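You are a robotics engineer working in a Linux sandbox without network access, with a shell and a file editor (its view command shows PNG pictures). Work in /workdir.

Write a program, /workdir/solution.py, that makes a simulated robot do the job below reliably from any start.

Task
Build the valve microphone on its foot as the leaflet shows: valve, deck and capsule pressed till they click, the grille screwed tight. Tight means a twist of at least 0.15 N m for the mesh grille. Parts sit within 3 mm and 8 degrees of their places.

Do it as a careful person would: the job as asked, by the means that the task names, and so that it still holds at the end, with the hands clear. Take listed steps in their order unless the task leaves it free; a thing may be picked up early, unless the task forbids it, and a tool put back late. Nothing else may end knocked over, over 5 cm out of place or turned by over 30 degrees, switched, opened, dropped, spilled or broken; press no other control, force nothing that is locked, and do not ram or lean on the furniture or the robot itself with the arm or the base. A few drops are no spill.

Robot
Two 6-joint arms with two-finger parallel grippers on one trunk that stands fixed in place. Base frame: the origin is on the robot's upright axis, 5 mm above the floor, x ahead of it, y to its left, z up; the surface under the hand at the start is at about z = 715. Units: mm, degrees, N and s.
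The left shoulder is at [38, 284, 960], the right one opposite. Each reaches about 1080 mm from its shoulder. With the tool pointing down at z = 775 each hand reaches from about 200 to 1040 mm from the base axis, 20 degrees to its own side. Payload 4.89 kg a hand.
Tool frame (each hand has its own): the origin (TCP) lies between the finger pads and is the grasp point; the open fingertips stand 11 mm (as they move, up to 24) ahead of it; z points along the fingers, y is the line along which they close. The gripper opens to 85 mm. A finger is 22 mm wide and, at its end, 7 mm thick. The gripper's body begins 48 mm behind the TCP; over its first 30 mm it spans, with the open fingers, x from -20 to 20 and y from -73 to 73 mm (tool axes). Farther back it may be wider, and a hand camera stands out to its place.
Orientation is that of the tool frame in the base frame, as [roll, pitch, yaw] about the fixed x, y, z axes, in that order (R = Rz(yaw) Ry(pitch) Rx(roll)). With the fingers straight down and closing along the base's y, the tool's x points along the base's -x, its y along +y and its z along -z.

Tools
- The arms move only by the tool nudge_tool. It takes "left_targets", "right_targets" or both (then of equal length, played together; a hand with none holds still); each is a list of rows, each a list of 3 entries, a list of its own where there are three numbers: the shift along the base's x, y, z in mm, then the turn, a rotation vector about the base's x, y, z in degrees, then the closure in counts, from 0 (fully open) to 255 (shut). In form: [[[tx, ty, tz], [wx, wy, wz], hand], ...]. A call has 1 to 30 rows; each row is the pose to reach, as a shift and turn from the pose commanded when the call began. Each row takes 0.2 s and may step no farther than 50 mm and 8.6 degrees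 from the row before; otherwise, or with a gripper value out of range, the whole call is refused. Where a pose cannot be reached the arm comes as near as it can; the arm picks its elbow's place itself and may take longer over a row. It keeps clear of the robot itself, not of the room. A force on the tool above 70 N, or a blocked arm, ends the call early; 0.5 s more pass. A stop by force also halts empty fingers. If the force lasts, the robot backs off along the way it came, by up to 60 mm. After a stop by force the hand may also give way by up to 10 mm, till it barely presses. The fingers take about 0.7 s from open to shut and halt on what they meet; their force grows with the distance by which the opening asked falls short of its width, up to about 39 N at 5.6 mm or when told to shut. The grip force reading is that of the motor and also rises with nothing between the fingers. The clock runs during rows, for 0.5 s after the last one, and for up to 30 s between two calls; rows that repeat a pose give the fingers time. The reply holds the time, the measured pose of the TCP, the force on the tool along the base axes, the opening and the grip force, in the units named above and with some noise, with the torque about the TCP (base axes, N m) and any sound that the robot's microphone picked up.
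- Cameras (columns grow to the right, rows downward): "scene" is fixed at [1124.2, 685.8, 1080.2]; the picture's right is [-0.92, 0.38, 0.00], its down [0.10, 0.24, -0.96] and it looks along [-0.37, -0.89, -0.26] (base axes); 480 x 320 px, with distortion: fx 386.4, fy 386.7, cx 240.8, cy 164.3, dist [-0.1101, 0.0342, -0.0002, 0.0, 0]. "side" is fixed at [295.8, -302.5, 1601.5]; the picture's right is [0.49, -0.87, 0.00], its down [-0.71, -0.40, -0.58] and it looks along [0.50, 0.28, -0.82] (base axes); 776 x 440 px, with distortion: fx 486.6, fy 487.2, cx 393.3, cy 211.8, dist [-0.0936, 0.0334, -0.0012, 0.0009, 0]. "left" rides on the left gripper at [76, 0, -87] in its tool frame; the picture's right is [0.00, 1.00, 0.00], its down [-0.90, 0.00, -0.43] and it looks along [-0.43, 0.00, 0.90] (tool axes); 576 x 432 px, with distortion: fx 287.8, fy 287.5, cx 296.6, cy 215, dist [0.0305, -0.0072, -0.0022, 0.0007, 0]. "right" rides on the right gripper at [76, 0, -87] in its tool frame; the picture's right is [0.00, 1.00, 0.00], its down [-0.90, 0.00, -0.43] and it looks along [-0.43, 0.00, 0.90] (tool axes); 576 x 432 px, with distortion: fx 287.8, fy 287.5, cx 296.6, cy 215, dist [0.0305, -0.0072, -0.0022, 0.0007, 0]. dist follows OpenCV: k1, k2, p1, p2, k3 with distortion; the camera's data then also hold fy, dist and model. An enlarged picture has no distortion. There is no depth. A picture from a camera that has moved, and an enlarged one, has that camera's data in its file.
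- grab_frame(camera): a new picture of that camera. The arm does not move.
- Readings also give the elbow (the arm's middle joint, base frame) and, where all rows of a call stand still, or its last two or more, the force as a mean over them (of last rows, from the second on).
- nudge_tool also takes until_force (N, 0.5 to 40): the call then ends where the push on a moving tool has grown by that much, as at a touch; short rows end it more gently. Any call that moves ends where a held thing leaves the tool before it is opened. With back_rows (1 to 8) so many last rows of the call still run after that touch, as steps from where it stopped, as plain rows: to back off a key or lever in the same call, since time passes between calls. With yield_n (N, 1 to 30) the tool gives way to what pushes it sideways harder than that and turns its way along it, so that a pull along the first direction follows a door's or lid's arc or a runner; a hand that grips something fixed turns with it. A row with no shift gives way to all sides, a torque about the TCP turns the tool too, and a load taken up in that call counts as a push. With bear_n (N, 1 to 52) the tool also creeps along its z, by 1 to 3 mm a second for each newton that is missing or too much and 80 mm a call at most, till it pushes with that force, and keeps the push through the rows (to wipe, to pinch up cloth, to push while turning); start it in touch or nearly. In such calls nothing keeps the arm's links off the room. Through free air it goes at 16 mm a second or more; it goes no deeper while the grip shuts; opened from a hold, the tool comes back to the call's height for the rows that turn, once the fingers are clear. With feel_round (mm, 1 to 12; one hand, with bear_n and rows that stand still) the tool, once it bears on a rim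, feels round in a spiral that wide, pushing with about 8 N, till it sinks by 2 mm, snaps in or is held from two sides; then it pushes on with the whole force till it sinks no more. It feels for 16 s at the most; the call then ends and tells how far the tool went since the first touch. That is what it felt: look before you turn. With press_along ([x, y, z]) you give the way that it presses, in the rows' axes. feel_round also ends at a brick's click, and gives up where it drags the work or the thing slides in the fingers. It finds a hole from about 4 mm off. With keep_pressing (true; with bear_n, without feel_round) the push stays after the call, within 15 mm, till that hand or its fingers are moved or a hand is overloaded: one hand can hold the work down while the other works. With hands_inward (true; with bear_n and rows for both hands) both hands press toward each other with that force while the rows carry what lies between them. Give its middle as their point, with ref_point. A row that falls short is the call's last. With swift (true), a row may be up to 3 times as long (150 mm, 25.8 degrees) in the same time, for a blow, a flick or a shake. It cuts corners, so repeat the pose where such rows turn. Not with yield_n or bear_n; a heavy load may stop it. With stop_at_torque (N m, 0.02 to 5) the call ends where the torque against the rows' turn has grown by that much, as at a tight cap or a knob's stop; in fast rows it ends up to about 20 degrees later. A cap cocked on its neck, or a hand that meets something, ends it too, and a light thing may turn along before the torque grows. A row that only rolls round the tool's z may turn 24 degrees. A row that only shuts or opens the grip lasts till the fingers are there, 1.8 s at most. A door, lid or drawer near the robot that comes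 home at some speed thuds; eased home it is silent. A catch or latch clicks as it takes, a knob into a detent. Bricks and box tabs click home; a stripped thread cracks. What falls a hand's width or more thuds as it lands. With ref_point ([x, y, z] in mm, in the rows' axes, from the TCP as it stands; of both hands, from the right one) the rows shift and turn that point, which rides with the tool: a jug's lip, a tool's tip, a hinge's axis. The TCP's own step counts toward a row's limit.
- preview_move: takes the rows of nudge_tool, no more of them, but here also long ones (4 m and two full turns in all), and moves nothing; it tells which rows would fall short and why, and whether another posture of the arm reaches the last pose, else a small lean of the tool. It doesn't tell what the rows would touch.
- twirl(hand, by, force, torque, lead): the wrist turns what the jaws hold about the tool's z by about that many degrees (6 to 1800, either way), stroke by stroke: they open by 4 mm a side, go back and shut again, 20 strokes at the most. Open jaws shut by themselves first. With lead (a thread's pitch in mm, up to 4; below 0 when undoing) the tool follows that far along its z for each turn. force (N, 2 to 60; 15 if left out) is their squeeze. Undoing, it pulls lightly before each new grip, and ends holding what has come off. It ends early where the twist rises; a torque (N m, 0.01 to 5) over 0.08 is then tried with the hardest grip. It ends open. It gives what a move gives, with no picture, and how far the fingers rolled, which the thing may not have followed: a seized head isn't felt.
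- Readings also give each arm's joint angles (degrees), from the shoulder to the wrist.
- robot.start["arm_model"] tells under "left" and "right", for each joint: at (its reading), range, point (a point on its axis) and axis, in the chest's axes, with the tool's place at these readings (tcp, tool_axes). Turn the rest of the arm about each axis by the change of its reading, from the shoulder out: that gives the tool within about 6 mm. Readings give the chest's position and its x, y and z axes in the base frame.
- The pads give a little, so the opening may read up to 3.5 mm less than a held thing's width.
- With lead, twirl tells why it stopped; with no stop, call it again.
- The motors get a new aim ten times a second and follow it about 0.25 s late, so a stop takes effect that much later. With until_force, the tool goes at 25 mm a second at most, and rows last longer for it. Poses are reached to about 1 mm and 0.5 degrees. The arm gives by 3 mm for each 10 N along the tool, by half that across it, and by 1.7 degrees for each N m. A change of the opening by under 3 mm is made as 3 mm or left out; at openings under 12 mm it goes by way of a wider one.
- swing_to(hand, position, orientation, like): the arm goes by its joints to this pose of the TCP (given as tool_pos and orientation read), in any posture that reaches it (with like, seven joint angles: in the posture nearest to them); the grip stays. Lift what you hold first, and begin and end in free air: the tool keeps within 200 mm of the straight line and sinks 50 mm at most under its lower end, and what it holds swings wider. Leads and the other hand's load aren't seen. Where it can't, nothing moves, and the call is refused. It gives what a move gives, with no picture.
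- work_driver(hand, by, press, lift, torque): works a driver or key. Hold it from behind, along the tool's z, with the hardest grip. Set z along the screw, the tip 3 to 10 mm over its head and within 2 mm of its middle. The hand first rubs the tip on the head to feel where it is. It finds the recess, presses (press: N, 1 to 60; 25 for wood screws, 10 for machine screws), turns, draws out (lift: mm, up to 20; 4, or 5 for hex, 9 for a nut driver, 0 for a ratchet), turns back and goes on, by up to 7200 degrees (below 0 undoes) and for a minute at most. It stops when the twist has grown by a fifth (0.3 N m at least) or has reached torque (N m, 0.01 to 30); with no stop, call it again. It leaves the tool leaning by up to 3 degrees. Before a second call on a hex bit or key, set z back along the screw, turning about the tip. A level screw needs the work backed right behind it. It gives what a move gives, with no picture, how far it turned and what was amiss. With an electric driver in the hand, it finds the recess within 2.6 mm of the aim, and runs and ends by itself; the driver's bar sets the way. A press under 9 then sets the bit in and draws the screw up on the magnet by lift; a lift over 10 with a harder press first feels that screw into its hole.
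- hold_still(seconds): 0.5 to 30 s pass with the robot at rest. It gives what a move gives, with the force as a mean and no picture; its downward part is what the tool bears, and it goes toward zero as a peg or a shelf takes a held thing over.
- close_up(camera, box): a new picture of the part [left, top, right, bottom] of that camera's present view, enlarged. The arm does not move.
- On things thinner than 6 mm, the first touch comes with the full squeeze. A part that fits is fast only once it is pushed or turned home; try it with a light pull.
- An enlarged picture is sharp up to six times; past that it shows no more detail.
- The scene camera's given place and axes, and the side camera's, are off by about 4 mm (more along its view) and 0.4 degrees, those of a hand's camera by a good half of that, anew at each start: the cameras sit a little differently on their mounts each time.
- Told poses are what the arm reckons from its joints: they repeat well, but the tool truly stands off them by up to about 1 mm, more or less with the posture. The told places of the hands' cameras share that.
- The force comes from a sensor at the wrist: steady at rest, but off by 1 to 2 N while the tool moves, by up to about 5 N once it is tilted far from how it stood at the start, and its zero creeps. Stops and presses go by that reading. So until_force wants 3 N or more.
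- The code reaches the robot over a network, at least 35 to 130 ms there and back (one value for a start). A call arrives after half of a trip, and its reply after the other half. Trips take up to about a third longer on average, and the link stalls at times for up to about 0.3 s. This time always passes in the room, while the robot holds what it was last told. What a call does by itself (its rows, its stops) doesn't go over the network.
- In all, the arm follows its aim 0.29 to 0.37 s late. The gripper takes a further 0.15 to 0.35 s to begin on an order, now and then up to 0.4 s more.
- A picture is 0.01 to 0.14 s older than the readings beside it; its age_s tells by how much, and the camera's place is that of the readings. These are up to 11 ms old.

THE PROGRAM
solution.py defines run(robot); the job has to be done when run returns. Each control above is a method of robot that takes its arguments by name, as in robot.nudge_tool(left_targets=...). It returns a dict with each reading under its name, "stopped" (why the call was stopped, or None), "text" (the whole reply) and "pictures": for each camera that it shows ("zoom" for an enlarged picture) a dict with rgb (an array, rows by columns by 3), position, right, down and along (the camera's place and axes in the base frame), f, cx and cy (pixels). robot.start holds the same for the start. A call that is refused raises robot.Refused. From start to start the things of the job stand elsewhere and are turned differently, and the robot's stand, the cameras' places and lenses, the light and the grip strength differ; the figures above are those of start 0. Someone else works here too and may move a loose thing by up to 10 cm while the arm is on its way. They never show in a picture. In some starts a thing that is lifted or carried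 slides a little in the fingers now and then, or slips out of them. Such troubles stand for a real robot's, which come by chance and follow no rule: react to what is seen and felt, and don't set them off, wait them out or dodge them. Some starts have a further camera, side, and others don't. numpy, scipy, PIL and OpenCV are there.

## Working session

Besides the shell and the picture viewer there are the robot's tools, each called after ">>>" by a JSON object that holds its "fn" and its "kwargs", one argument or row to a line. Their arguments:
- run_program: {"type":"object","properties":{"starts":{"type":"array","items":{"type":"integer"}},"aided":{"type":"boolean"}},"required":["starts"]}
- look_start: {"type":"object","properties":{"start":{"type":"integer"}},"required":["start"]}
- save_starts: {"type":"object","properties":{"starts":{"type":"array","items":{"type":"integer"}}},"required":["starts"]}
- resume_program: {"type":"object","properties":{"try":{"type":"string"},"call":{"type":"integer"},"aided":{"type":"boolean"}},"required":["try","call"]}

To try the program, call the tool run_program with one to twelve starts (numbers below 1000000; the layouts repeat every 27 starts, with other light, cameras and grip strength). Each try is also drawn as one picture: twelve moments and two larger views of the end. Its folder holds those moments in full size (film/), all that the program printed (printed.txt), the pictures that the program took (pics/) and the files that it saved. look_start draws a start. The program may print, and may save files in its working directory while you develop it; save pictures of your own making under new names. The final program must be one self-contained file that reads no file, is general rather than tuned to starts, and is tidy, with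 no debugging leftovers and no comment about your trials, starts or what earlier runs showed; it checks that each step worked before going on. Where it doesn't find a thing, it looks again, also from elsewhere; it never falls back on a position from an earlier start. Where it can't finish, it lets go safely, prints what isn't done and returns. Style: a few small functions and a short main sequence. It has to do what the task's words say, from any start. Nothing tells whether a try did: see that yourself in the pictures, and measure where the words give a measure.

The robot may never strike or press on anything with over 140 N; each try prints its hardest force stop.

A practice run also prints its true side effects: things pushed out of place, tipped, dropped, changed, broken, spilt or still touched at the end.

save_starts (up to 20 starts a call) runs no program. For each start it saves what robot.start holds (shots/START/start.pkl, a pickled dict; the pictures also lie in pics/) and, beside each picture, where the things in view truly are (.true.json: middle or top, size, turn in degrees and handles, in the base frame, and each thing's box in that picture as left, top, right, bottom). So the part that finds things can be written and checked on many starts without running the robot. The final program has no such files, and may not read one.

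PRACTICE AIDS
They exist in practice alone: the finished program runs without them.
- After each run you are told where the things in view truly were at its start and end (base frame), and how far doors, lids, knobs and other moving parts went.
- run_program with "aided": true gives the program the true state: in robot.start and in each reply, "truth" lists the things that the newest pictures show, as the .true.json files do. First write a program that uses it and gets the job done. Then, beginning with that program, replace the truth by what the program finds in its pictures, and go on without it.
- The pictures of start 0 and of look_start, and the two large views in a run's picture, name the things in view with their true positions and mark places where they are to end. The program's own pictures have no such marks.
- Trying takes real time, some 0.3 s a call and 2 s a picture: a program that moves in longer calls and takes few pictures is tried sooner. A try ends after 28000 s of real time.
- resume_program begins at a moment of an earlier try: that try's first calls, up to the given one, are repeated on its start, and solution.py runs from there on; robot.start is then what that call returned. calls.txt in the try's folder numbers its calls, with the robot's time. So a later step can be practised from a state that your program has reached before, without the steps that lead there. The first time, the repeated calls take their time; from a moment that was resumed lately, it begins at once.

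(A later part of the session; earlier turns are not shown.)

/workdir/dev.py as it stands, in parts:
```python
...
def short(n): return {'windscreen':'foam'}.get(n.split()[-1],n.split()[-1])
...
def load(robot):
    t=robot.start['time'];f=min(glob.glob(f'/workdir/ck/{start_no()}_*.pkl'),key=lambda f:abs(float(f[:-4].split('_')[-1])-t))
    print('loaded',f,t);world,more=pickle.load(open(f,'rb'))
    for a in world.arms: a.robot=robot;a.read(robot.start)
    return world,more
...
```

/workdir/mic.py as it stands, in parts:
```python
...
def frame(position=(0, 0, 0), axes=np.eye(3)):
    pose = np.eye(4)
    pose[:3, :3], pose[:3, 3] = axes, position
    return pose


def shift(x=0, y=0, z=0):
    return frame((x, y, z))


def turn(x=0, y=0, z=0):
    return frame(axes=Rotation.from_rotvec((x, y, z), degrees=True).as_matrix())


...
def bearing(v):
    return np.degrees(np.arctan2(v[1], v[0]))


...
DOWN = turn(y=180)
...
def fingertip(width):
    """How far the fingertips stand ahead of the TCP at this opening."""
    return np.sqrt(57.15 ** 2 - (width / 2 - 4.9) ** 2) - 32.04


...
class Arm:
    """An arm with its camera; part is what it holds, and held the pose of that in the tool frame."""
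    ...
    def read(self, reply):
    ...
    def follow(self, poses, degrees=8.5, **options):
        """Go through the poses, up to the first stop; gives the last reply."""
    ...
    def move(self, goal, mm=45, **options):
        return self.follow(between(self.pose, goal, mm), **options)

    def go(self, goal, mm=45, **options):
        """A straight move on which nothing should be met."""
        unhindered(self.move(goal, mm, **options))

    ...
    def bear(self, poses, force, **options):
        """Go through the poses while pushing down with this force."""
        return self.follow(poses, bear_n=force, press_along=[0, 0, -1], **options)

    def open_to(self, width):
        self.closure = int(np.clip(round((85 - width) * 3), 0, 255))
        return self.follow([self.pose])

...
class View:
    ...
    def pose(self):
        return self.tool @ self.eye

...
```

>>> {"fn": "resume_program", "kwargs": {
  "try": "038_start2",
  "call": 413
}}

```text
start 2: the program ran to its end; ended at 793 s after 78 calls; force stops 0; side effects: none; picture: runs/040_start2/film.png
truly, at the start (base frame, mm): transformer can middle [950.0, 403.0, 727.0], turned 88.0 degrees; round circuit card middle [825.0, 444.0, 731.0], turned 58.0 degrees; trim ring middle [659.0, 118.0, 733.0], turned 88.0 degrees; body tube middle [797.0, -22.0, 757.0], turned -81.0 degrees; foam windscreen middle [869.0, 133.0, 754.0], turned -94.0 degrees; miniature valve middle [773.0, 329.0, 750.0], turned -94.0 degrees; capsule deck middle [636.0, 278.0, 725.0], turned -41.0 degrees; microphone capsule middle [954.0, 306.0, 726.0], turned -149.0 degrees; mesh grille middle [713.0, -22.0, 741.0], turned -88.0 degrees; microphone foot middle [767.0, 225.0, 792.0], turned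 -94.0 degrees; capsule holder middle [876.0, 323.0, 734.0], turned -94.0 degrees; microphone job board middle [792.0, 223.0, 723.0], turned -94.0 degrees
truly, at the end (base frame, mm): transformer can middle [767.0, 226.0, 787.0], turned -103.0 degrees; round circuit card middle [768.0, 225.0, 804.0], turned 86.0 degrees; trim ring middle [768.0, 226.0, 775.0], turned 170.0 degrees; body tube middle [768.0, 225.0, 819.0], turned -86.0 degrees; foam windscreen middle [870.0, 134.0, 754.0], turned -94.0 degrees; miniature valve middle [768.0, 226.0, 822.0], turned -84.0 degrees; capsule deck middle [768.0, 226.0, 860.0], turned -94.0 degrees; microphone capsule middle [768.0, 226.0, 870.0], turned -153.0 degrees; mesh grille middle [768.0, 226.0, 885.0], turned 35.0 degrees; microphone foot middle [768.0, 226.0, 792.0], turned -94.0 degrees; microphone job board middle [793.0, 224.0, 723.0], turned -94.0 degrees; capsule holder middle [877.0, 323.0, 734.0], turned -94.0 degrees; microphone leaflet middle [1120.0, 288.0, 850.0], turned -99.0 degrees; yellow duster middle [928.0, -107.0, 734.0], its own corners [[923.0, -201.0, 718.0], [915.0, -95.0, 718.0], [1001.0, -15.0, 718.0], [988.0, -192.0, 718.0]], 30% lying open
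--- force 3
close [] [767.2 225.  898.6] [ 0.2 -0.6  1.5] [0.1  0.03 0.01] 45.2
turn 16 ['heard: pop'] [767.6 224.8 898.5] [-0.5 -0.4  3.3] [ 0.13 -0.01  0.03] 45.2
turn 160 [] [767.5 225.2 898.1] [-5.2 -0.9  2.3] [0.09 0.28 0.03] 45.2
open ['heard: snap'] [767.5 225.3 898.1] [ 0.  -1.2  0.7] [0.19 0.   0.  ] 56.8
--- force 0
close [] [768.7 225.  898. ] [-0.2 -1.   1.2] [ 0.14 -0.03  0.01] 44.8
turn 16 ['heard: pop'] [767.5 225.  898.1] [ 0.6 -1.4  0.8] [0.17 0.02 0.03] 44.8
turn 160 [] [767.2 225.5 898.7] [-7.1  2.  14.1] [0.33 0.18 0.03] 44.8
open [] [767.3 225.5 898.4] [-0.2 -1.2  0.5] [ 0.18 -0.02  0.  ] 57.2
--- force 10
close [] [768.5 224.3 893.2] [-0.2 -0.7  0.7] [ 0.11 -0.03  0.01] 44.5
turn 160 [] [766.7 225.8 892.5] [-6.7 -2.3  6. ] [0.15 0.22 0.03] 44.5
open [] [766.6 225.8 892.6] [-0.2 -0.8  0.1] [ 0.12 -0.02  0.01] 57.2
--- force 3
close [] [770.1 225.5 896.7] [ 0.1 -1.3  0.4] [0.17 0.02 0.01] 45.2
turn 160 [] [766.5 226.3 896.1] [-11.4  -3.8   3.5] [0.06 0.45 0.03] 45.2
open [] [767.3 226.3 896.2] [ 0.1 -0.8  0.3] [0.11 0.01 0.  ] 56.8
--- force 20
close [] [770.7 226.2 898.6] [-0.3 -1.3  0.6] [0.13 0.   0.01] 44.8
turn 160 [] [766.8 226.5 897.6] [-10.    0.3  19.7] [0.19 0.25 0.  ] 44.5
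open [] [766.7 226.5 898.2] [-0.2 -1.   0.4] [ 0.15 -0.03  0.02] 56.8
--- force 10
close [] [769.8 225.6 888.9] [ 0.  -0.9  0.5] [0.13 0.01 0.01] 44.8
turn 160 [] [767.1 226.1 889.2] [-13.5   2.7   4.5] [0.3  0.37 0.03] 44.8
open [] [765.8 226.6 888.7] [-0.1 -0.8  0.3] [ 0.12 -0.01  0.01] 57.2
```

```bash
cd /workdir && tail -2 runs/040_start2/calls.txt; cat > ex5.py <<'E'
from dev import *
def run(robot):
    robot.start['pictures']=pickle.load(open('/workdir/shots/1/start.pkl','rb'))['pictures']
    arm=Arm(robot,'left');arm.closure=84
    def tv(tag,r0):
        r=robot.grab_frame(camera='scene')
        T={short(t['name']):t for t in r.get('truth',[])}
        print(tag,re.findall('heard:.*',r0['text']),arm.pose[:3,3].round(1),arm.force,arm.torque,'|',*['%s %s %s t%s'%(k[:4],T[k]['centre'][2],T[k]['foot_top_z'],T[k].get('tilt')) for k in ('deck','grille','tube') if k in T])
    g=frame((768,226,729+(139+50)*.94+fingertip(0)),(turn(z=bearing(-arm.pose[:3,0]))@DOWN)[:3,:3])
    arm.go(shift(z=20)@g,mm=10);arm.open_to(0);arm.go(shift(z=10)@g,mm=5)
    tv('touch',arm.move(shift(z=-8)@g,mm=2.5,until_force=4))
    for f in (12,28,40,52,52):
        tv(f,arm.bear([shift(z=(arm.pose-g)[2,3])@g]*10,f))
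    tv('up',arm.move(shift(z=10)@g,mm=5))
E
```

```text
490 788.0 s nudge_tool
491 792.6 s nudge_tool
```

>>> {"fn": "resume_program", "kwargs": {
  "try": "040_start2",
  "call": 491,
  "aided": true
}}

```text
start 2: the program ran to its end; ended at 814 s after 17 calls; force stops 0; side effects: vm grille is still touched; picture: runs/041_start2/film.png
truly, at the start (base frame, mm): transformer can middle [950.0, 403.0, 727.0], turned 88.0 degrees; round circuit card middle [825.0, 444.0, 731.0], turned 58.0 degrees; trim ring middle [659.0, 118.0, 733.0], turned 88.0 degrees; body tube middle [797.0, -22.0, 757.0], turned -81.0 degrees; foam windscreen middle [869.0, 133.0, 754.0], turned -94.0 degrees; miniature valve middle [773.0, 329.0, 750.0], turned -94.0 degrees; capsule deck middle [636.0, 278.0, 725.0], turned -41.0 degrees; microphone capsule middle [954.0, 306.0, 726.0], turned -149.0 degrees; mesh grille middle [713.0, -22.0, 741.0], turned -88.0 degrees; microphone foot middle [767.0, 225.0, 792.0], turned -94.0 degrees; capsule holder middle [876.0, 323.0, 734.0], turned -94.0 degrees; microphone job board middle [792.0, 223.0, 723.0], turned -94.0 degrees
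truly, at the end (base frame, mm): trim ring middle [768.0, 226.0, 775.0], turned 170.0 degrees; body tube middle [768.0, 225.0, 819.0], turned -86.0 degrees; foam windscreen middle [870.0, 134.0, 754.0], turned -94.0 degrees; mesh grille middle [768.0, 226.0, 884.0], turned 35.0 degrees; microphone foot middle [768.0, 226.0, 792.0], turned -94.0 degrees; microphone job board middle [793.0, 223.0, 723.0], turned -94.0 degrees; capsule holder middle [877.0, 323.0, 734.0], turned -94.0 degrees; microphone leaflet middle [1120.0, 288.0, 850.0], turned -99.0 degrees; yellow duster middle [928.0, -107.0, 734.0], its own corners [[923.0, -201.0, 718.0], [915.0, -95.0, 718.0], [1001.0, -15.0, 718.0], [988.0, -192.0, 718.0]], 30% lying open
touch [] [768.6 226.1 932.9] [-0.3 -0.6  0.7] [0.11 0.   0.01] | gril 885.0 [861.0, 909.0] t0 tube 819.0 [780.0, 859.0] t0
12 [] [767.9 226.  932.7] [ 0.4 -0.6 11.4] [0.1  0.05 0.02] | gril 885.0 [861.0, 909.0] t0 tube 819.0 [780.0, 859.0] t0
28 [] [768.3 225.9 932.5] [-2.2  0.5 28.7] [ 0.12  0.15 -0.01] | gril 885.0 [861.0, 908.0] t0 tube 819.0 [780.0, 859.0] t0
40 [] [768.6 226.1 931.4] [-3.2  0.4 40.8] [0.2  0.29 0.  ] | gril 884.0 [860.0, 907.0] t0 tube 819.0 [780.0, 859.0] t0
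52 [] [768.9 226.1 931.3] [-3.3  0.4 51.3] [0.27 0.31 0.  ] | gril 883.0 [860.0, 907.0] t0 tube 819.0 [780.0, 859.0] t0
52 [] [768.3 226.1 931.3] [-0.8  0.8 53.5] [0.18 0.16 0.  ] | gril 884.0 [860.0, 907.0] t0 tube 819.0 [780.0, 859.0] t0
up [] [768.5 225.9 931.4] [ 2.1 -0.5 33.2] [ 0.05 -0.11  0.  ] | gril 884.0 [860.0, 907.0] t0 tube 819.0 [780.0, 859.0] t0
```

```bash
cd /workdir && cat > ex5.py <<'E'
from dev import *
def run(robot):
    robot.start['pictures']=pickle.load(open('/workdir/shots/1/start.pkl','rb'))['pictures']
    arm=Arm(robot,'left');arm.closure=84
    def tv(tag,r0):
        r=robot.grab_frame(camera='scene')
        T={short(t['name']):t for t in r.get('truth',[])}
        print(tag,re.findall('heard:.*',r0['text']+r['text']),arm.pose[:3,3].round(1),arm.force,arm.torque[2],'|',*['%s %s %s'%(k[:4],T[k]['centre'][2],T[k]['foot_top_z']) for k in ('deck','grille','foot') if k in T])
    p0=frame((767.6,225.8,898),(turn(z=bearing(-arm.pose[:3,0]))@DOWN)[:3,:3])
    g=frame((768,226,729+(139+50)*.94+fingertip(0)),p0[:3,:3])
    def pull(n):
        arm.open_to(57);arm.go(p0,mm=10);arm.go(p0);tv('grip',arm.open_to(0))
        for k in range(n): tv('pull',arm.follow([shift(z=2)@arm.pose]*3))
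        tv('open',arm.open_to(57))
    def push(fs):
        for _ in range(2): arm.go(shift(z=20)@g,mm=10)
        arm.open_to(0);arm.go(shift(z=10)@g,mm=5)
        tv('touch',arm.move(shift(z=-8)@g,mm=2.5,until_force=4))
        for f in fs:
            tv(f,arm.bear([shift(z=(arm.pose-g)[2,3])@g]*10,f))
        for _ in range(2): tv('up',arm.move(shift(z=30)@g,mm=5))
    push((28,40,44))
    pull(4)
    push((28,44))
E
```

```text
(no output)
```

>>> {"fn": "resume_program", "kwargs": {
  "try": "040_start2",
  "call": 491,
  "aided": true
}}

```text
start 2: the program ran to its end; ended at 841 s after 45 calls; force stops 0; side effects: none; picture: runs/042_start2/film.png
truly, at the start (base frame, mm): transformer can middle [950.0, 403.0, 727.0], turned 88.0 degrees; round circuit card middle [825.0, 444.0, 731.0], turned 58.0 degrees; trim ring middle [659.0, 118.0, 733.0], turned 88.0 degrees; body tube middle [797.0, -22.0, 757.0], turned -81.0 degrees; foam windscreen middle [869.0, 133.0, 754.0], turned -94.0 degrees; miniature valve middle [773.0, 329.0, 750.0], turned -94.0 degrees; capsule deck middle [636.0, 278.0, 725.0], turned -41.0 degrees; microphone capsule middle [954.0, 306.0, 726.0], turned -149.0 degrees; mesh grille middle [713.0, -22.0, 741.0], turned -88.0 degrees; microphone foot middle [767.0, 225.0, 792.0], turned -94.0 degrees; capsule holder middle [876.0, 323.0, 734.0], turned -94.0 degrees; microphone job board middle [792.0, 223.0, 723.0], turned -94.0 degrees
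truly, at the end (base frame, mm): trim ring middle [768.0, 226.0, 775.0], turned 170.0 degrees; body tube middle [768.0, 225.0, 819.0], turned -86.0 degrees; foam windscreen middle [870.0, 134.0, 754.0], turned -94.0 degrees; mesh grille middle [770.0, 226.0, 884.0], turned 35.0 degrees; microphone foot middle [768.0, 226.0, 792.0], turned -94.0 degrees; microphone job board middle [793.0, 224.0, 723.0], turned -94.0 degrees; capsule holder middle [877.0, 323.0, 734.0], turned -94.0 degrees; microphone leaflet middle [1120.0, 288.0, 850.0], turned -99.0 degrees; yellow duster middle [928.0, -107.0, 734.0], its own corners [[923.0, -201.0, 718.0], [915.0, -95.0, 718.0], [1001.0, -15.0, 718.0], [988.0, -192.0, 718.0]], 30% lying open
touch [] [768.2 225.7 933. ] [ 0.  -1.2  1. ] 0.02 | gril 885.0 [861.0, 909.0] foot 792.0 [729.0, 856.0]
28 [] [768.1 225.8 932.5] [-2.6  0.1 29.3] 0.02 | gril 885.0 [861.0, 908.0] foot 792.0 [729.0, 856.0]
40 [] [768.7 225.7 931.4] [-3.9  0.4 40.4] 0.03 | gril 884.0 [860.0, 907.0] foot 792.0 [729.0, 856.0]
44 [] [768.7 225.9 931.4] [-4.6 -1.2 44.1] 0.03 | gril 884.0 [860.0, 907.0] foot 792.0 [729.0, 856.0]
up [] [766.6 226.9 939.2] [-0.3 -0.4 -0.5] 0.0 | gril 884.0 [859.0, 909.0] foot 792.0 [729.0, 856.0]
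up [] [768.  225.7 961.3] [-0.5 -0.4 -0.3] 0.01 | gril 884.0 [859.0, 909.0] foot 792.0 [729.0, 856.0]
grip [] [767.8 226.2 898.4] [-0.1 -0.7  0.6] 0.02 | gril 884.0 [859.0, 909.0] foot 792.0 [729.0, 856.0]
pull [] [767.4 226.2 900. ] [-0.2 -0.2 -0.3] 0.02 | gril 885.0 [861.0, 910.0] foot 792.0 [729.0, 856.0]
pull [] [767.5 226.3 901.7] [-0.4 -0.7 -1.2] -0.01 | gril 887.0 [862.0, 912.0] foot 792.0 [729.0, 856.0]
pull [] [767.7 226.2 903.4] [-0.1 -0.6 -1.2] 0.0 | deck 864.0 [854.0, 873.0] gril 889.0 [864.0, 914.0] foot 792.0 [729.0, 856.0]
pull [] [767.7 226.3 905.9] [-0.4 -0.7 -1.2] 0.01 | deck 866.0 [857.0, 875.0] gril 891.0 [867.0, 916.0] foot 792.0 [729.0, 856.0]
open [] [767.6 226.3 905.9] [-0.2 -0.9  0. ] 0.01 | gril 885.0 [861.0, 909.0] foot 792.0 [729.0, 856.0]
touch [] [768.  225.5 933. ] [ 0.2 -0.8  1.7] 0.01 | gril 885.0 [861.0, 909.0] foot 792.0 [729.0, 856.0]
28 [] [768.5 226.4 932.5] [-3.9 -0.6 27.6] -0.02 | gril 885.0 [861.0, 909.0] foot 792.0 [729.0, 856.0]
44 [] [768.2 225.5 931.4] [-4.1  0.4 42.9] -0.01 | gril 884.0 [860.0, 907.0] foot 792.0 [729.0, 856.0]
up [] [767.2 226.9 939. ] [-0.1 -0.6  0.4] -0.01 | gril 884.0 [859.0, 909.0] foot 792.0 [729.0, 856.0]
up [] [768.  225.9 961.5] [-0.3 -0.4  0. ] 0.01 | gril 884.0 [859.0, 909.0] foot 792.0 [729.0, 856.0]
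```

```bash
cd /workdir && cat > ex5.py <<'E'
from dev import *
def run(robot):
    robot.start['pictures']=pickle.load(open('/workdir/shots/1/start.pkl','rb'))['pictures']
    arm=Arm(robot,'left');arm.closure=84
    def tv(tag,r0,always=True):
        h=re.findall('heard:.*',r0['text'])
        if h or always: print(tag,*h,arm.pose[:3,3].round(1),arm.force,arm.torque,arm.width,r0['left_finger_force'])
    def rows(*rr,**k): return arm.read(robot.nudge_tool(left_targets=[[[0,0,z],[0,0,a],arm.closure] for z,a in rr],**k))
    tv('close',arm.open_to(0))
    tv('still',rows(*[(0,0)]*10))
    tv('pull',rows(*[(2,0)]*3));tv('pull',rows(*[(2,0)]*3));tv('back',rows((-2,0),(-4,0),(-4,0)))
    tv('push',rows((-3,0),(-6,0),(-6,0)))
    for k in range(4): tv('turn 4',rows((0,-4),(0,-4)))
    tv('turn 32',rows(*[(0,-a) for a in range(4,33,4)]))
    tv('turn 32 fast',rows(*[(0,-a) for a in range(8,33,8)]))
    tv('still',rows(*[(0,0)]*20))
    tv('unpush',rows((3,0),(6,0),(6,0)))
    tv('turn 32 fast',rows(*[(0,-a) for a in range(8,33,8)]))
    tv('still',rows(*[(0,0)]*20))
    tv('open',arm.open_to(57))
    tv('back',rows(*[(0,a) for a in range(16,113,16)]))
    for k in range(3):
        r=arm.read(robot.twirl(hand='left',by=120,force=15,torque=0.07,lead=1.0));tv('twirl',r);print(r['text'].split('chest axes')[1][50:],r['stopped'])
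E
```

```text
(no output)
```

>>> {"fn": "resume_program", "kwargs": {
  "try": "038_start2",
  "call": 413
}}

```text
start 2: the program ran to its end; ended at 731 s after 21 calls; force stops 0; side effects: vm grille is still touched; picture: runs/043_start2/film.png
truly, at the start (base frame, mm): transformer can middle [950.0, 403.0, 727.0], turned 88.0 degrees; round circuit card middle [825.0, 444.0, 731.0], turned 58.0 degrees; trim ring middle [659.0, 118.0, 733.0], turned 88.0 degrees; body tube middle [797.0, -22.0, 757.0], turned -81.0 degrees; foam windscreen middle [869.0, 133.0, 754.0], turned -94.0 degrees; miniature valve middle [773.0, 329.0, 750.0], turned -94.0 degrees; capsule deck middle [636.0, 278.0, 725.0], turned -41.0 degrees; microphone capsule middle [954.0, 306.0, 726.0], turned -149.0 degrees; mesh grille middle [713.0, -22.0, 741.0], turned -88.0 degrees; microphone foot middle [767.0, 225.0, 792.0], turned -94.0 degrees; capsule holder middle [876.0, 323.0, 734.0], turned -94.0 degrees; microphone job board middle [792.0, 223.0, 723.0], turned -94.0 degrees
truly, at the end (base frame, mm): trim ring middle [768.0, 224.0, 775.0], turned 170.0 degrees; body tube middle [768.0, 224.0, 819.0], turned -86.0 degrees; foam windscreen middle [870.0, 133.0, 754.0], turned -94.0 degrees; mesh grille middle [767.0, 225.0, 885.0], turned -63.0 degrees; microphone foot middle [767.0, 225.0, 792.0], turned -94.0 degrees; microphone job board middle [793.0, 223.0, 723.0], turned -94.0 degrees; capsule holder middle [876.0, 323.0, 734.0], turned -94.0 degrees; microphone leaflet middle [1120.0, 288.0, 850.0], turned -99.0 degrees; yellow duster middle [928.0, -107.0, 734.0], its own corners [[923.0, -201.0, 718.0], [915.0, -95.0, 718.0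], [1001.0, -15.0, 718.0], [988.0, -192.0, 718.0]], 30% lying open
close [767.2 225.  898.6] [ 0.2 -0.6  1.5] [0.1  0.03 0.01] 45.2 86.9
still [767.2 225.  898.6] [ 0.3 -1.   1.3] [0.15 0.04 0.01] 45.2 86.5
pull [767.3 225.1 900.7] [ 0.5 -1.1  0.2] [0.17 0.08 0.01] 45.2 86.0
pull [767.3 225.  902.6] [ 0.3 -0.8  0.3] [0.12 0.04 0.  ] 45.2 86.8
back [767.4 225.1 898.8] [ 0.1 -1.   0.6] [0.14 0.01 0.01] 45.2 86.7
push [767.5 225.1 898.8] [-1.9 -0.3 12.7] [0.13 0.16 0.  ] 45.2 86.6
turn 4 [767.7 224.9 898.8] [ 0.8 -1.  12.1] [0.17 0.   0.04] 45.2 86.3
turn 4 [767.7 224.8 898.8] [-1.4 -0.6 12.5] [0.2  0.07 0.02] 45.2 86.7
turn 4 [767.4 224.7 898.8] [-0.6 -1.  12.5] [0.18 0.12 0.03] 45.2 86.6
turn 4 [767.3 225.  898.7] [-0.9 -0.6 12.4] [0.17 0.14 0.03] 45.2 86.3
turn 32 heard: pop [767.3 225.  898.6] [-2.4 -0.7 12.4] [0.19 0.14 0.03] 45.2 85.6
turn 32 fast [767.3 225.  898.5] [-2.3 -0.8 12.3] [0.2  0.08 0.03] 45.2 86.1
still [767.4 225.  898.5] [-2.  -0.4 12.3] [0.14 0.12 0.02] 45.2 86.4
unpush [767.4 225.  898.5] [ 0.  -1.2  1. ] [ 0.18 -0.05  0.01] 45.2 86.2
turn 32 fast [767.3 225.  898.4] [ 0.  -0.7  1. ] [0.12 0.02 0.03] 45.2 86.3
still [767.3 225.  898.4] [-0.1 -0.7  0.8] [ 0.1  -0.01  0.  ] 45.2 86.3
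open heard: snap [767.3 225.  898.4] [ 0.  -0.7  0.9] [0.12 0.01 0.01] 56.8 0.1
back [767.3 225.1 898.4] [ 0.4 -1.   0.4] [0.16 0.06 0.01] 56.8 0.0
twirl heard: pop [767.1 225.1 898.4] [-0.1 -0.8  0.6] [ 0.16  0.04 -0.02] 44.8 85.4
001, 1.0]]
heard: pop
fingers rolled: 80.0
strokes: 2
stopped: it has come off its thread and is still held it has come off its thread and is still held
twirl heard: snap [767.2 225.3 898.2] [ 0.1 -1.1  0.7] [0.18 0.01 0.02] 66.3 0.2
0]]
heard: snap
fingers rolled: 120.0
strokes: 2 None
twirl heard: pop [767.1 225.3 898.3] [-0.1 -0.6  1. ] [ 0.14  0.   -0.02] 44.8 87.2
0]]
heard: pop
fingers rolled: 30.0
strokes: 1
stopped: it has come off its thread and is still held it has come off its thread and is still held
```

```bash
cd /workdir && cat > ex5.py <<'E'
from dev import *
def run(robot):
    robot.start['pictures']=pickle.load(open('/workdir/shots/1/start.pkl','rb'))['pictures']
    arm=Arm(robot,'left');arm.closure=84
    def tv(tag,r0):
        r=robot.grab_frame(camera='scene')
        T={short(t['name']):t for t in r.get('truth',[])}
        print(tag,*re.findall('heard:.*',r0['text']+r['text']),arm.pose[:3,3].round(1),arm.force,'|',*['%s %s'%(T[k]['centre'],T[k]['foot_top_z']) for k in ('grille',) if k in T])
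    p0=frame((767.6,225.8,898),(turn(z=bearing(-arm.pose[:3,0]))@DOWN)[:3,:3])
    g=frame((768,226,729+(139+50)*.94+fingertip(0)),p0[:3,:3])
    def grip(fs):
        arm.open_to(57);arm.go(p0,mm=10);arm.go(p0);tv('grip',arm.open_to(0))
        for f in fs: tv('in grip %d'%f,arm.bear([arm.pose]*8,f))
        tv('open',arm.open_to(57))
    def push(fs):
        for _ in range(2): arm.go(shift(z=20)@g,mm=10)
        arm.open_to(0);arm.go(shift(z=10)@g,mm=5)
        tv('touch',arm.move(shift(z=-8)@g,mm=2.5,until_force=4))
        for f in fs:
            tv(f,arm.bear([shift(z=(arm.pose-g)[2,3])@g]*10,f))
        for _ in range(2): tv('up',arm.move(shift(z=30)@g,mm=5))
    push((44,))
    grip((10,))
    grip((20,28,36,44))
    arm.go(shift(z=30)@g,mm=10)
E
```

```text
(no output)
```

>>> {"fn": "resume_program", "kwargs": {
  "try": "040_start2",
  "call": 491,
  "aided": true
}}

```text
start 2: the program ran to its end; ended at 834 s after 37 calls; force stops 0; side effects: none; picture: runs/044_start2/film.png
truly, at the start (base frame, mm): transformer can middle [950.0, 403.0, 727.0], turned 88.0 degrees; round circuit card middle [825.0, 444.0, 731.0], turned 58.0 degrees; trim ring middle [659.0, 118.0, 733.0], turned 88.0 degrees; body tube middle [797.0, -22.0, 757.0], turned -81.0 degrees; foam windscreen middle [869.0, 133.0, 754.0], turned -94.0 degrees; miniature valve middle [773.0, 329.0, 750.0], turned -94.0 degrees; capsule deck middle [636.0, 278.0, 725.0], turned -41.0 degrees; microphone capsule middle [954.0, 306.0, 726.0], turned -149.0 degrees; mesh grille middle [713.0, -22.0, 741.0], turned -88.0 degrees; microphone foot middle [767.0, 225.0, 792.0], turned -94.0 degrees; capsule holder middle [876.0, 323.0, 734.0], turned -94.0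 degrees; microphone job board middle [792.0, 223.0, 723.0], turned -94.0 degrees
truly, at the end (base frame, mm): trim ring middle [768.0, 226.0, 775.0], turned 170.0 degrees; body tube middle [768.0, 225.0, 819.0], turned -86.0 degrees; foam windscreen middle [870.0, 133.0, 754.0], turned -94.0 degrees; mesh grille middle [769.0, 226.0, 884.0], turned 34.0 degrees; microphone foot middle [768.0, 226.0, 792.0], turned -94.0 degrees; microphone job board middle [793.0, 223.0, 723.0], turned -94.0 degrees; capsule holder middle [877.0, 323.0, 734.0], turned -94.0 degrees; microphone leaflet middle [1120.0, 288.0, 850.0], turned -99.0 degrees; yellow duster middle [928.0, -107.0, 734.0], its own corners [[923.0, -201.0, 718.0], [915.0, -95.0, 718.0], [1001.0, -15.0, 718.0], [988.0, -192.0, 718.0]], 30% lying open
touch [768.2 225.7 933. ] [ 0.  -1.2  1. ] | [768.0, 226.0, 885.0] [861.0, 909.0]
44 [768.7 225.7 931.3] [-6.7  0.7 44.6] | [768.0, 226.0, 884.0] [860.0, 907.0]
up [767.2 226.7 938.8] [-0.2 -0.7 -0.6] | [769.0, 226.0, 884.0] [859.0, 909.0]
up [768.2 225.3 960.9] [ 0.1 -0.5 -0.2] | [769.0, 226.0, 884.0] [859.0, 909.0]
grip [767.8 225.8 898.5] [-0.3 -0.9  0.5] | [769.0, 225.0, 884.0] [859.0, 909.0]
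in grip 10 [767.8 225.9 898.4] [-2.3 -0.2 10.4] | [769.0, 225.0, 884.0] [859.0, 909.0]
open [767.8 226.  898.4] [-0.3 -0.7  0.7] | [768.0, 226.0, 884.0] [860.0, 907.0]
grip [767.8 226.2 898.6] [-0.4 -0.6  0.1] | [768.0, 225.0, 884.0] [860.0, 907.0]
in grip 20 [767.8 226.1 898.5] [-4.3  0.3 19.5] | [768.0, 225.0, 884.0] [860.0, 907.0]
in grip 28 [767.9 226.1 898.4] [-6.6  1.  29.6] | [768.0, 225.0, 884.0] [860.0, 907.0]
in grip 36 [768.1 226.1 898.4] [-7.6  1.  36.8] | [768.0, 225.0, 884.0] [860.0, 907.0]
in grip 44 [768.2 225.9 898.1] [-7.3  1.5 43.7] | [768.0, 225.0, 884.0] [860.0, 907.0]
open [768.4 226.2 898.2] [ 0.1 -0.5 -0.4] | [769.0, 226.0, 884.0] [860.0, 907.0]
```

```bash
cd /workdir && python3 - <<'E'
s=open('ex5.py').read()
s=s[:s.index("    push((44,))")]+'''    def pull(n):
        arm.open_to(57);arm.go(p0,mm=10);arm.go(p0);tv('grip',arm.open_to(0))
        for k in range(n): tv('pull',arm.follow([shift(z=2)@arm.pose]*3))
        tv('open',arm.open_to(57))
    grip((20,36,44,52))
    pull(2)
    arm.go(shift(z=30)@g,mm=10)
'''
open('ex5.py','w').write(s)
E
```

```text
(no output)
```

>>> {"fn": "resume_program", "kwargs": {
  "try": "040_start2",
  "call": 491,
  "aided": true
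}}

```text
start 2: the program ran to its end; ended at 819 s after 27 calls; force stops 0; side effects: none; picture: runs/045_start2/film.png
truly, at the start (base frame, mm): transformer can middle [950.0, 403.0, 727.0], turned 88.0 degrees; round circuit card middle [825.0, 444.0, 731.0], turned 58.0 degrees; trim ring middle [659.0, 118.0, 733.0], turned 88.0 degrees; body tube middle [797.0, -22.0, 757.0], turned -81.0 degrees; foam windscreen middle [869.0, 133.0, 754.0], turned -94.0 degrees; miniature valve middle [773.0, 329.0, 750.0], turned -94.0 degrees; capsule deck middle [636.0, 278.0, 725.0], turned -41.0 degrees; microphone capsule middle [954.0, 306.0, 726.0], turned -149.0 degrees; mesh grille middle [713.0, -22.0, 741.0], turned -88.0 degrees; microphone foot middle [767.0, 225.0, 792.0], turned -94.0 degrees; capsule holder middle [876.0, 323.0, 734.0], turned -94.0 degrees; microphone job board middle [792.0, 223.0, 723.0], turned -94.0 degrees
truly, at the end (base frame, mm): trim ring middle [768.0, 226.0, 775.0], turned 170.0 degrees; body tube middle [768.0, 225.0, 819.0], turned -86.0 degrees; foam windscreen middle [870.0, 133.0, 754.0], turned -94.0 degrees; mesh grille middle [768.0, 226.0, 885.0], turned 34.0 degrees; microphone foot middle [768.0, 226.0, 792.0], turned -94.0 degrees; microphone job board middle [793.0, 223.0, 723.0], turned -94.0 degrees; capsule holder middle [877.0, 323.0, 734.0], turned -94.0 degrees; microphone leaflet middle [1120.0, 288.0, 850.0], turned -99.0 degrees; yellow duster middle [928.0, -107.0, 734.0], its own corners [[923.0, -201.0, 718.0], [915.0, -95.0, 718.0], [1001.0, -15.0, 718.0], [988.0, -192.0, 718.0]], 30% lying open
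grip [767.5 226.  898.5] [0.  1.7 0.6] | [768.0, 225.0, 885.0] [861.0, 909.0]
in grip 20 [767.8 226.1 898.2] [-3.9  1.  19.5] | [768.0, 226.0, 885.0] [861.0, 908.0]
in grip 36 [768.4 225.8 896.8] [-7.9  1.6 35. ] | [768.0, 225.0, 884.0] [860.0, 907.0]
in grip 44 [768.6 225.8 896.7] [-7.   2.  44.3] | [768.0, 225.0, 884.0] [860.0, 907.0]
in grip 52 [769.3 225.7 895.5] [-6.2  2.  51.6] | [769.0, 225.0, 884.0] [859.0, 908.0]
open [769.5 225.8 895.7] [-0.3 -0.3 -0.2] | [769.0, 225.0, 884.0] [859.0, 908.0]
grip [768.5 226.  898. ] [-0.2 -0.6 -0.4] | [769.0, 225.0, 884.0] [859.0, 909.0]
pull [768.1 225.9 899.4] [0.2 1.1 0.7] | [769.0, 225.0, 885.0] [861.0, 910.0]
pull [768.4 225.9 900.4] [ 0.4  2.5 -1.6] | [769.0, 225.0, 886.0] [862.0, 911.0]
open [768.4 225.5 901.9] [-0.1 -0.5  0.2] | [768.0, 226.0, 885.0] [861.0, 909.0]
```

```bash
cd /workdir && cat > ex5.py <<'E'
from dev import *
def run(robot):
    robot.start['pictures']=pickle.load(open('/workdir/shots/1/start.pkl','rb'))['pictures']
    arm=Arm(robot,'left');arm.closure=84
    def tv(tag,r0,pic=False):
        h=re.findall('heard:.*',r0['text']);T={}
        if pic: T={short(t['name']):t for t in robot.grab_frame(camera='scene').get('truth',[])}
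        print(tag,*h,arm.pose[2,3].round(1),arm.force,arm.torque[2],*['%s %s y%s'%(k[:4],T[k]['foot_top_z'],T[k]['yaw']) for k in ('deck','grille','foot') if k in T]);return h
    def rows(*rr,**k): return arm.read(robot.nudge_tool(left_targets=[[[0,0,z],[0,0,a],arm.closure] for z,a in rr],**k))
    def pull():
        tv('pull',rows((2,0),(4,0),(6,0),(6,0)),1);tv('back',rows((-2,0),(-4,0),(-6,0),(-6,0)),1)
    tv('close',arm.open_to(0),1)
    tv('push',rows((-3,0),(-6,0),(-6,0)))
    tv('turn 96',rows(*[(0,-a) for a in range(8,97,8)]),1)
    tv('unpush',rows((3,0),(6,0),(6,0)))
    tv('open',arm.open_to(57))
    tv('back',rows(*[(0,a) for a in range(16,97,16)]))
    tv('close',arm.open_to(0))
    pull()
    tv('push',rows((-3,0),(-6,0),(-6,0)))
    tv('turn 96',rows(*[(0,-a) for a in range(8,97,8)]),1)
    tv('unpush',rows((3,0),(6,0),(6,0)))
    pull()
    for f in (20,30,38): tv('bear',arm.bear([arm.pose]*8,f),1)
    tv('bear',arm.bear([arm.pose]*8,5),1)
    tv('open',arm.open_to(57),1)
E
```

```text
(no output)
```

>>> {"fn": "resume_program", "kwargs": {
  "try": "038_start2",
  "call": 413,
  "aided": true
}}

```text
start 2: the program ran to its end; ended at 715 s after 31 calls; force stops 0; side effects: none; picture: runs/046_start2/film.png
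truly, at the start (base frame, mm): transformer can middle [950.0, 403.0, 727.0], turned 88.0 degrees; round circuit card middle [825.0, 444.0, 731.0], turned 58.0 degrees; trim ring middle [659.0, 118.0, 733.0], turned 88.0 degrees; body tube middle [797.0, -22.0, 757.0], turned -81.0 degrees; foam windscreen middle [869.0, 133.0, 754.0], turned -94.0 degrees; miniature valve middle [773.0, 329.0, 750.0], turned -94.0 degrees; capsule deck middle [636.0, 278.0, 725.0], turned -41.0 degrees; microphone capsule middle [954.0, 306.0, 726.0], turned -149.0 degrees; mesh grille middle [713.0, -22.0, 741.0], turned -88.0 degrees; microphone foot middle [767.0, 225.0, 792.0], turned -94.0 degrees; capsule holder middle [876.0, 323.0, 734.0], turned -94.0 degrees; microphone job board middle [792.0, 223.0, 723.0], turned -94.0 degrees
truly, at the end (base frame, mm): trim ring middle [768.0, 224.0, 775.0], turned 170.0 degrees; body tube middle [768.0, 224.0, 819.0], turned -86.0 degrees; foam windscreen middle [870.0, 133.0, 754.0], turned -94.0 degrees; mesh grille middle [768.0, 225.0, 886.0], turned 85.0 degrees; microphone foot middle [768.0, 225.0, 792.0], turned -94.0 degrees; microphone job board middle [793.0, 223.0, 723.0], turned -94.0 degrees; capsule holder middle [877.0, 323.0, 734.0], turned -94.0 degrees; microphone leaflet middle [1120.0, 288.0, 850.0], turned -99.0 degrees; yellow duster middle [928.0, -107.0, 734.0], its own corners [[923.0, -201.0, 718.0], [915.0, -95.0, 718.0], [1001.0, -15.0, 718.0], [988.0, -192.0, 718.0]], 30% lying open
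close 898.6 [ 0.2 -0.6  1.5] 0.01 gril [863.0, 910.0] y-82.0 foot [729.0, 856.0] y-94.0
push 898.5 [-2.4 -0.4 13.1] 0.0
turn 96 heard: pop 898.2 [-2.1 -0.5 12.6] 0.05 gril [862.0, 910.0] y-178.0 foot [729.0, 856.0] y-94.0
unpush 898.2 [ 0.3 -0.7  1.2] 0.03
open heard: snap 898.2 [-0.1 -0.7  0.9] 0.02
back 898.3 [ 0.  -0.8  0.9] 0.02
close 898.5 [ 0.2 -0.9  1.2] 0.01
pull 898.5 [  0.6  -1.3 -15.9] 0.02 gril [862.0, 910.0] y-178.0 foot [729.0, 856.0] y-94.0
back 898.5 [-2.8 -1.   1. ] 0.01 gril [862.0, 910.0] y-178.0 foot [729.0, 856.0] y-94.0
push 898.4 [-5.1 -0.4  8.6] 0.02
turn 96 898.2 [-4.9 -0.3  8.2] 0.03 gril [862.0, 909.0] y85.0 foot [729.0, 856.0] y-94.0
unpush 898.2 [-2.8 -1.   1. ] 0.03
pull 898.3 [ -0.1  -1.7 -12.3] 0.02 gril [862.0, 909.0] y85.0 foot [729.0, 856.0] y-94.0
back 898.2 [-2.9 -1.   0.8] 0.02 gril [862.0, 909.0] y85.0 foot [729.0, 856.0] y-94.0
bear 898.2 [-8.   0.  21.4] 0.03 gril [862.0, 909.0] y85.0 foot [729.0, 856.0] y-94.0
bear 898.2 [-9.7  0.6 31.2] 0.02 gril [862.0, 909.0] y85.0 foot [729.0, 856.0] y-94.0
bear 898.1 [-8.5  0.5 38.6] 0.03 gril [862.0, 909.0] y85.0 foot [729.0, 856.0] y-94.0
bear 898.2 [-1.6 -0.9  5.8] 0.03 gril [862.0, 909.0] y85.0 foot [729.0, 856.0] y-94.0
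open 898.5 [ 0.4 -1.2  0.5] 0.0 gril [862.0, 909.0] y85.0 foot [729.0, 856.0] y-94.0
```

```bash
cd /workdir && python3 - <<'E'
s=open('ex5.py').read()
s=s[:s.index("    tv('open',arm.open_to(57))\n")]+'''    pull()
    for f in (20,30,38): tv('bear',arm.bear([arm.pose]*8,f),1)
    tv('bear',arm.bear([arm.pose]*8,5),1)
    tv('open',arm.open_to(57),1)
    tv('back',rows(*[(0,a) for a in range(16,97,16)]))
    tv('close',arm.open_to(0))
    pull()
    tv('open',arm.open_to(57),1)
'''
open('ex5.py','w').write(s)
E
```

```text
(no output)
```

>>> {"fn": "resume_program", "kwargs": {
  "try": "038_start2",
  "call": 413,
  "aided": true
}}

```text
start 2: the program ran to its end; ended at 709 s after 28 calls; force stops 0; side effects: none; picture: runs/047_start2/film.png
truly, at the start (base frame, mm): transformer can middle [950.0, 403.0, 727.0], turned 88.0 degrees; round circuit card middle [825.0, 444.0, 731.0], turned 58.0 degrees; trim ring middle [659.0, 118.0, 733.0], turned 88.0 degrees; body tube middle [797.0, -22.0, 757.0], turned -81.0 degrees; foam windscreen middle [869.0, 133.0, 754.0], turned -94.0 degrees; miniature valve middle [773.0, 329.0, 750.0], turned -94.0 degrees; capsule deck middle [636.0, 278.0, 725.0], turned -41.0 degrees; microphone capsule middle [954.0, 306.0, 726.0], turned -149.0 degrees; mesh grille middle [713.0, -22.0, 741.0], turned -88.0 degrees; microphone foot middle [767.0, 225.0, 792.0], turned -94.0 degrees; capsule holder middle [876.0, 323.0, 734.0], turned -94.0 degrees; microphone job board middle [792.0, 223.0, 723.0], turned -94.0 degrees
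truly, at the end (base frame, mm): trim ring middle [768.0, 224.0, 775.0], turned 170.0 degrees; body tube middle [768.0, 224.0, 819.0], turned -86.0 degrees; foam windscreen middle [870.0, 133.0, 754.0], turned -94.0 degrees; mesh grille middle [768.0, 224.0, 887.0], turned -178.0 degrees; microphone foot middle [768.0, 225.0, 792.0], turned -94.0 degrees; microphone job board middle [793.0, 223.0, 723.0], turned -94.0 degrees; capsule holder middle [876.0, 323.0, 734.0], turned -94.0 degrees; microphone leaflet middle [1120.0, 288.0, 850.0], turned -99.0 degrees; yellow duster middle [928.0, -107.0, 734.0], its own corners [[923.0, -201.0, 718.0], [915.0, -95.0, 718.0], [1001.0, -15.0, 718.0], [988.0, -192.0, 718.0]], 30% lying open
close 898.6 [ 0.2 -0.9  1.3] 0.01 gril [863.0, 910.0] y-82.0 foot [729.0, 856.0] y-94.0
push 898.5 [-2.4 -0.3 12.8] 0.0
turn 96 heard: pop 898.2 [-2.1 -0.9 13.1] 0.04 gril [862.0, 910.0] y-178.0 foot [729.0, 856.0] y-94.0
unpush 898.2 [ 0.2 -0.8  1.6] 0.02
pull 904.2 [-0.1 -0.9 -0.4] 0.0 deck [856.0, 873.0] y-94.0 gril [868.0, 915.0] y-178.0 foot [729.0, 856.0] y-94.0
back 899.7 [ 0.  -0.9  3.2] 0.0 gril [864.0, 911.0] y-178.0 foot [729.0, 856.0] y-94.0
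bear 899.5 [-3.1 -0.3 21. ] 0.01 gril [863.0, 911.0] y-178.0 foot [729.0, 856.0] y-94.0
bear 899.6 [-5.3  0.5 30.8] 0.02 gril [863.0, 911.0] y-178.0 foot [729.0, 856.0] y-94.0
bear 897.9 [-6.8  0.2 36.6] 0.01 gril [862.0, 910.0] y-178.0 foot [729.0, 856.0] y-94.0
bear 898.0 [ 0.4 -1.2  5.2] 0.01 gril [862.0, 910.0] y-178.0 foot [729.0, 856.0] y-94.0
open 898.0 [ 0.6 -1.2  0.9] 0.01 gril [862.0, 910.0] y-178.0 foot [729.0, 856.0] y-94.0
back 896.4 [ 0.  -1.2  1.1] 0.01
close 896.7 [ 0.6 -1.1  1.2] 0.01
pull 902.0 [ 0.4 -1.  -1.1] 0.01 deck [855.0, 872.0] y-94.0 gril [868.0, 915.0] y-178.0 foot [729.0, 856.0] y-94.0
back 898.0 [-0.1 -1.   3.5] 0.02 gril [864.0, 911.0] y-178.0 foot [729.0, 856.0] y-94.0
open 896.4 [ 0.3 -0.6  0.9] 0.0 gril [864.0, 911.0] y-178.0 foot [729.0, 856.0] y-94.0
```

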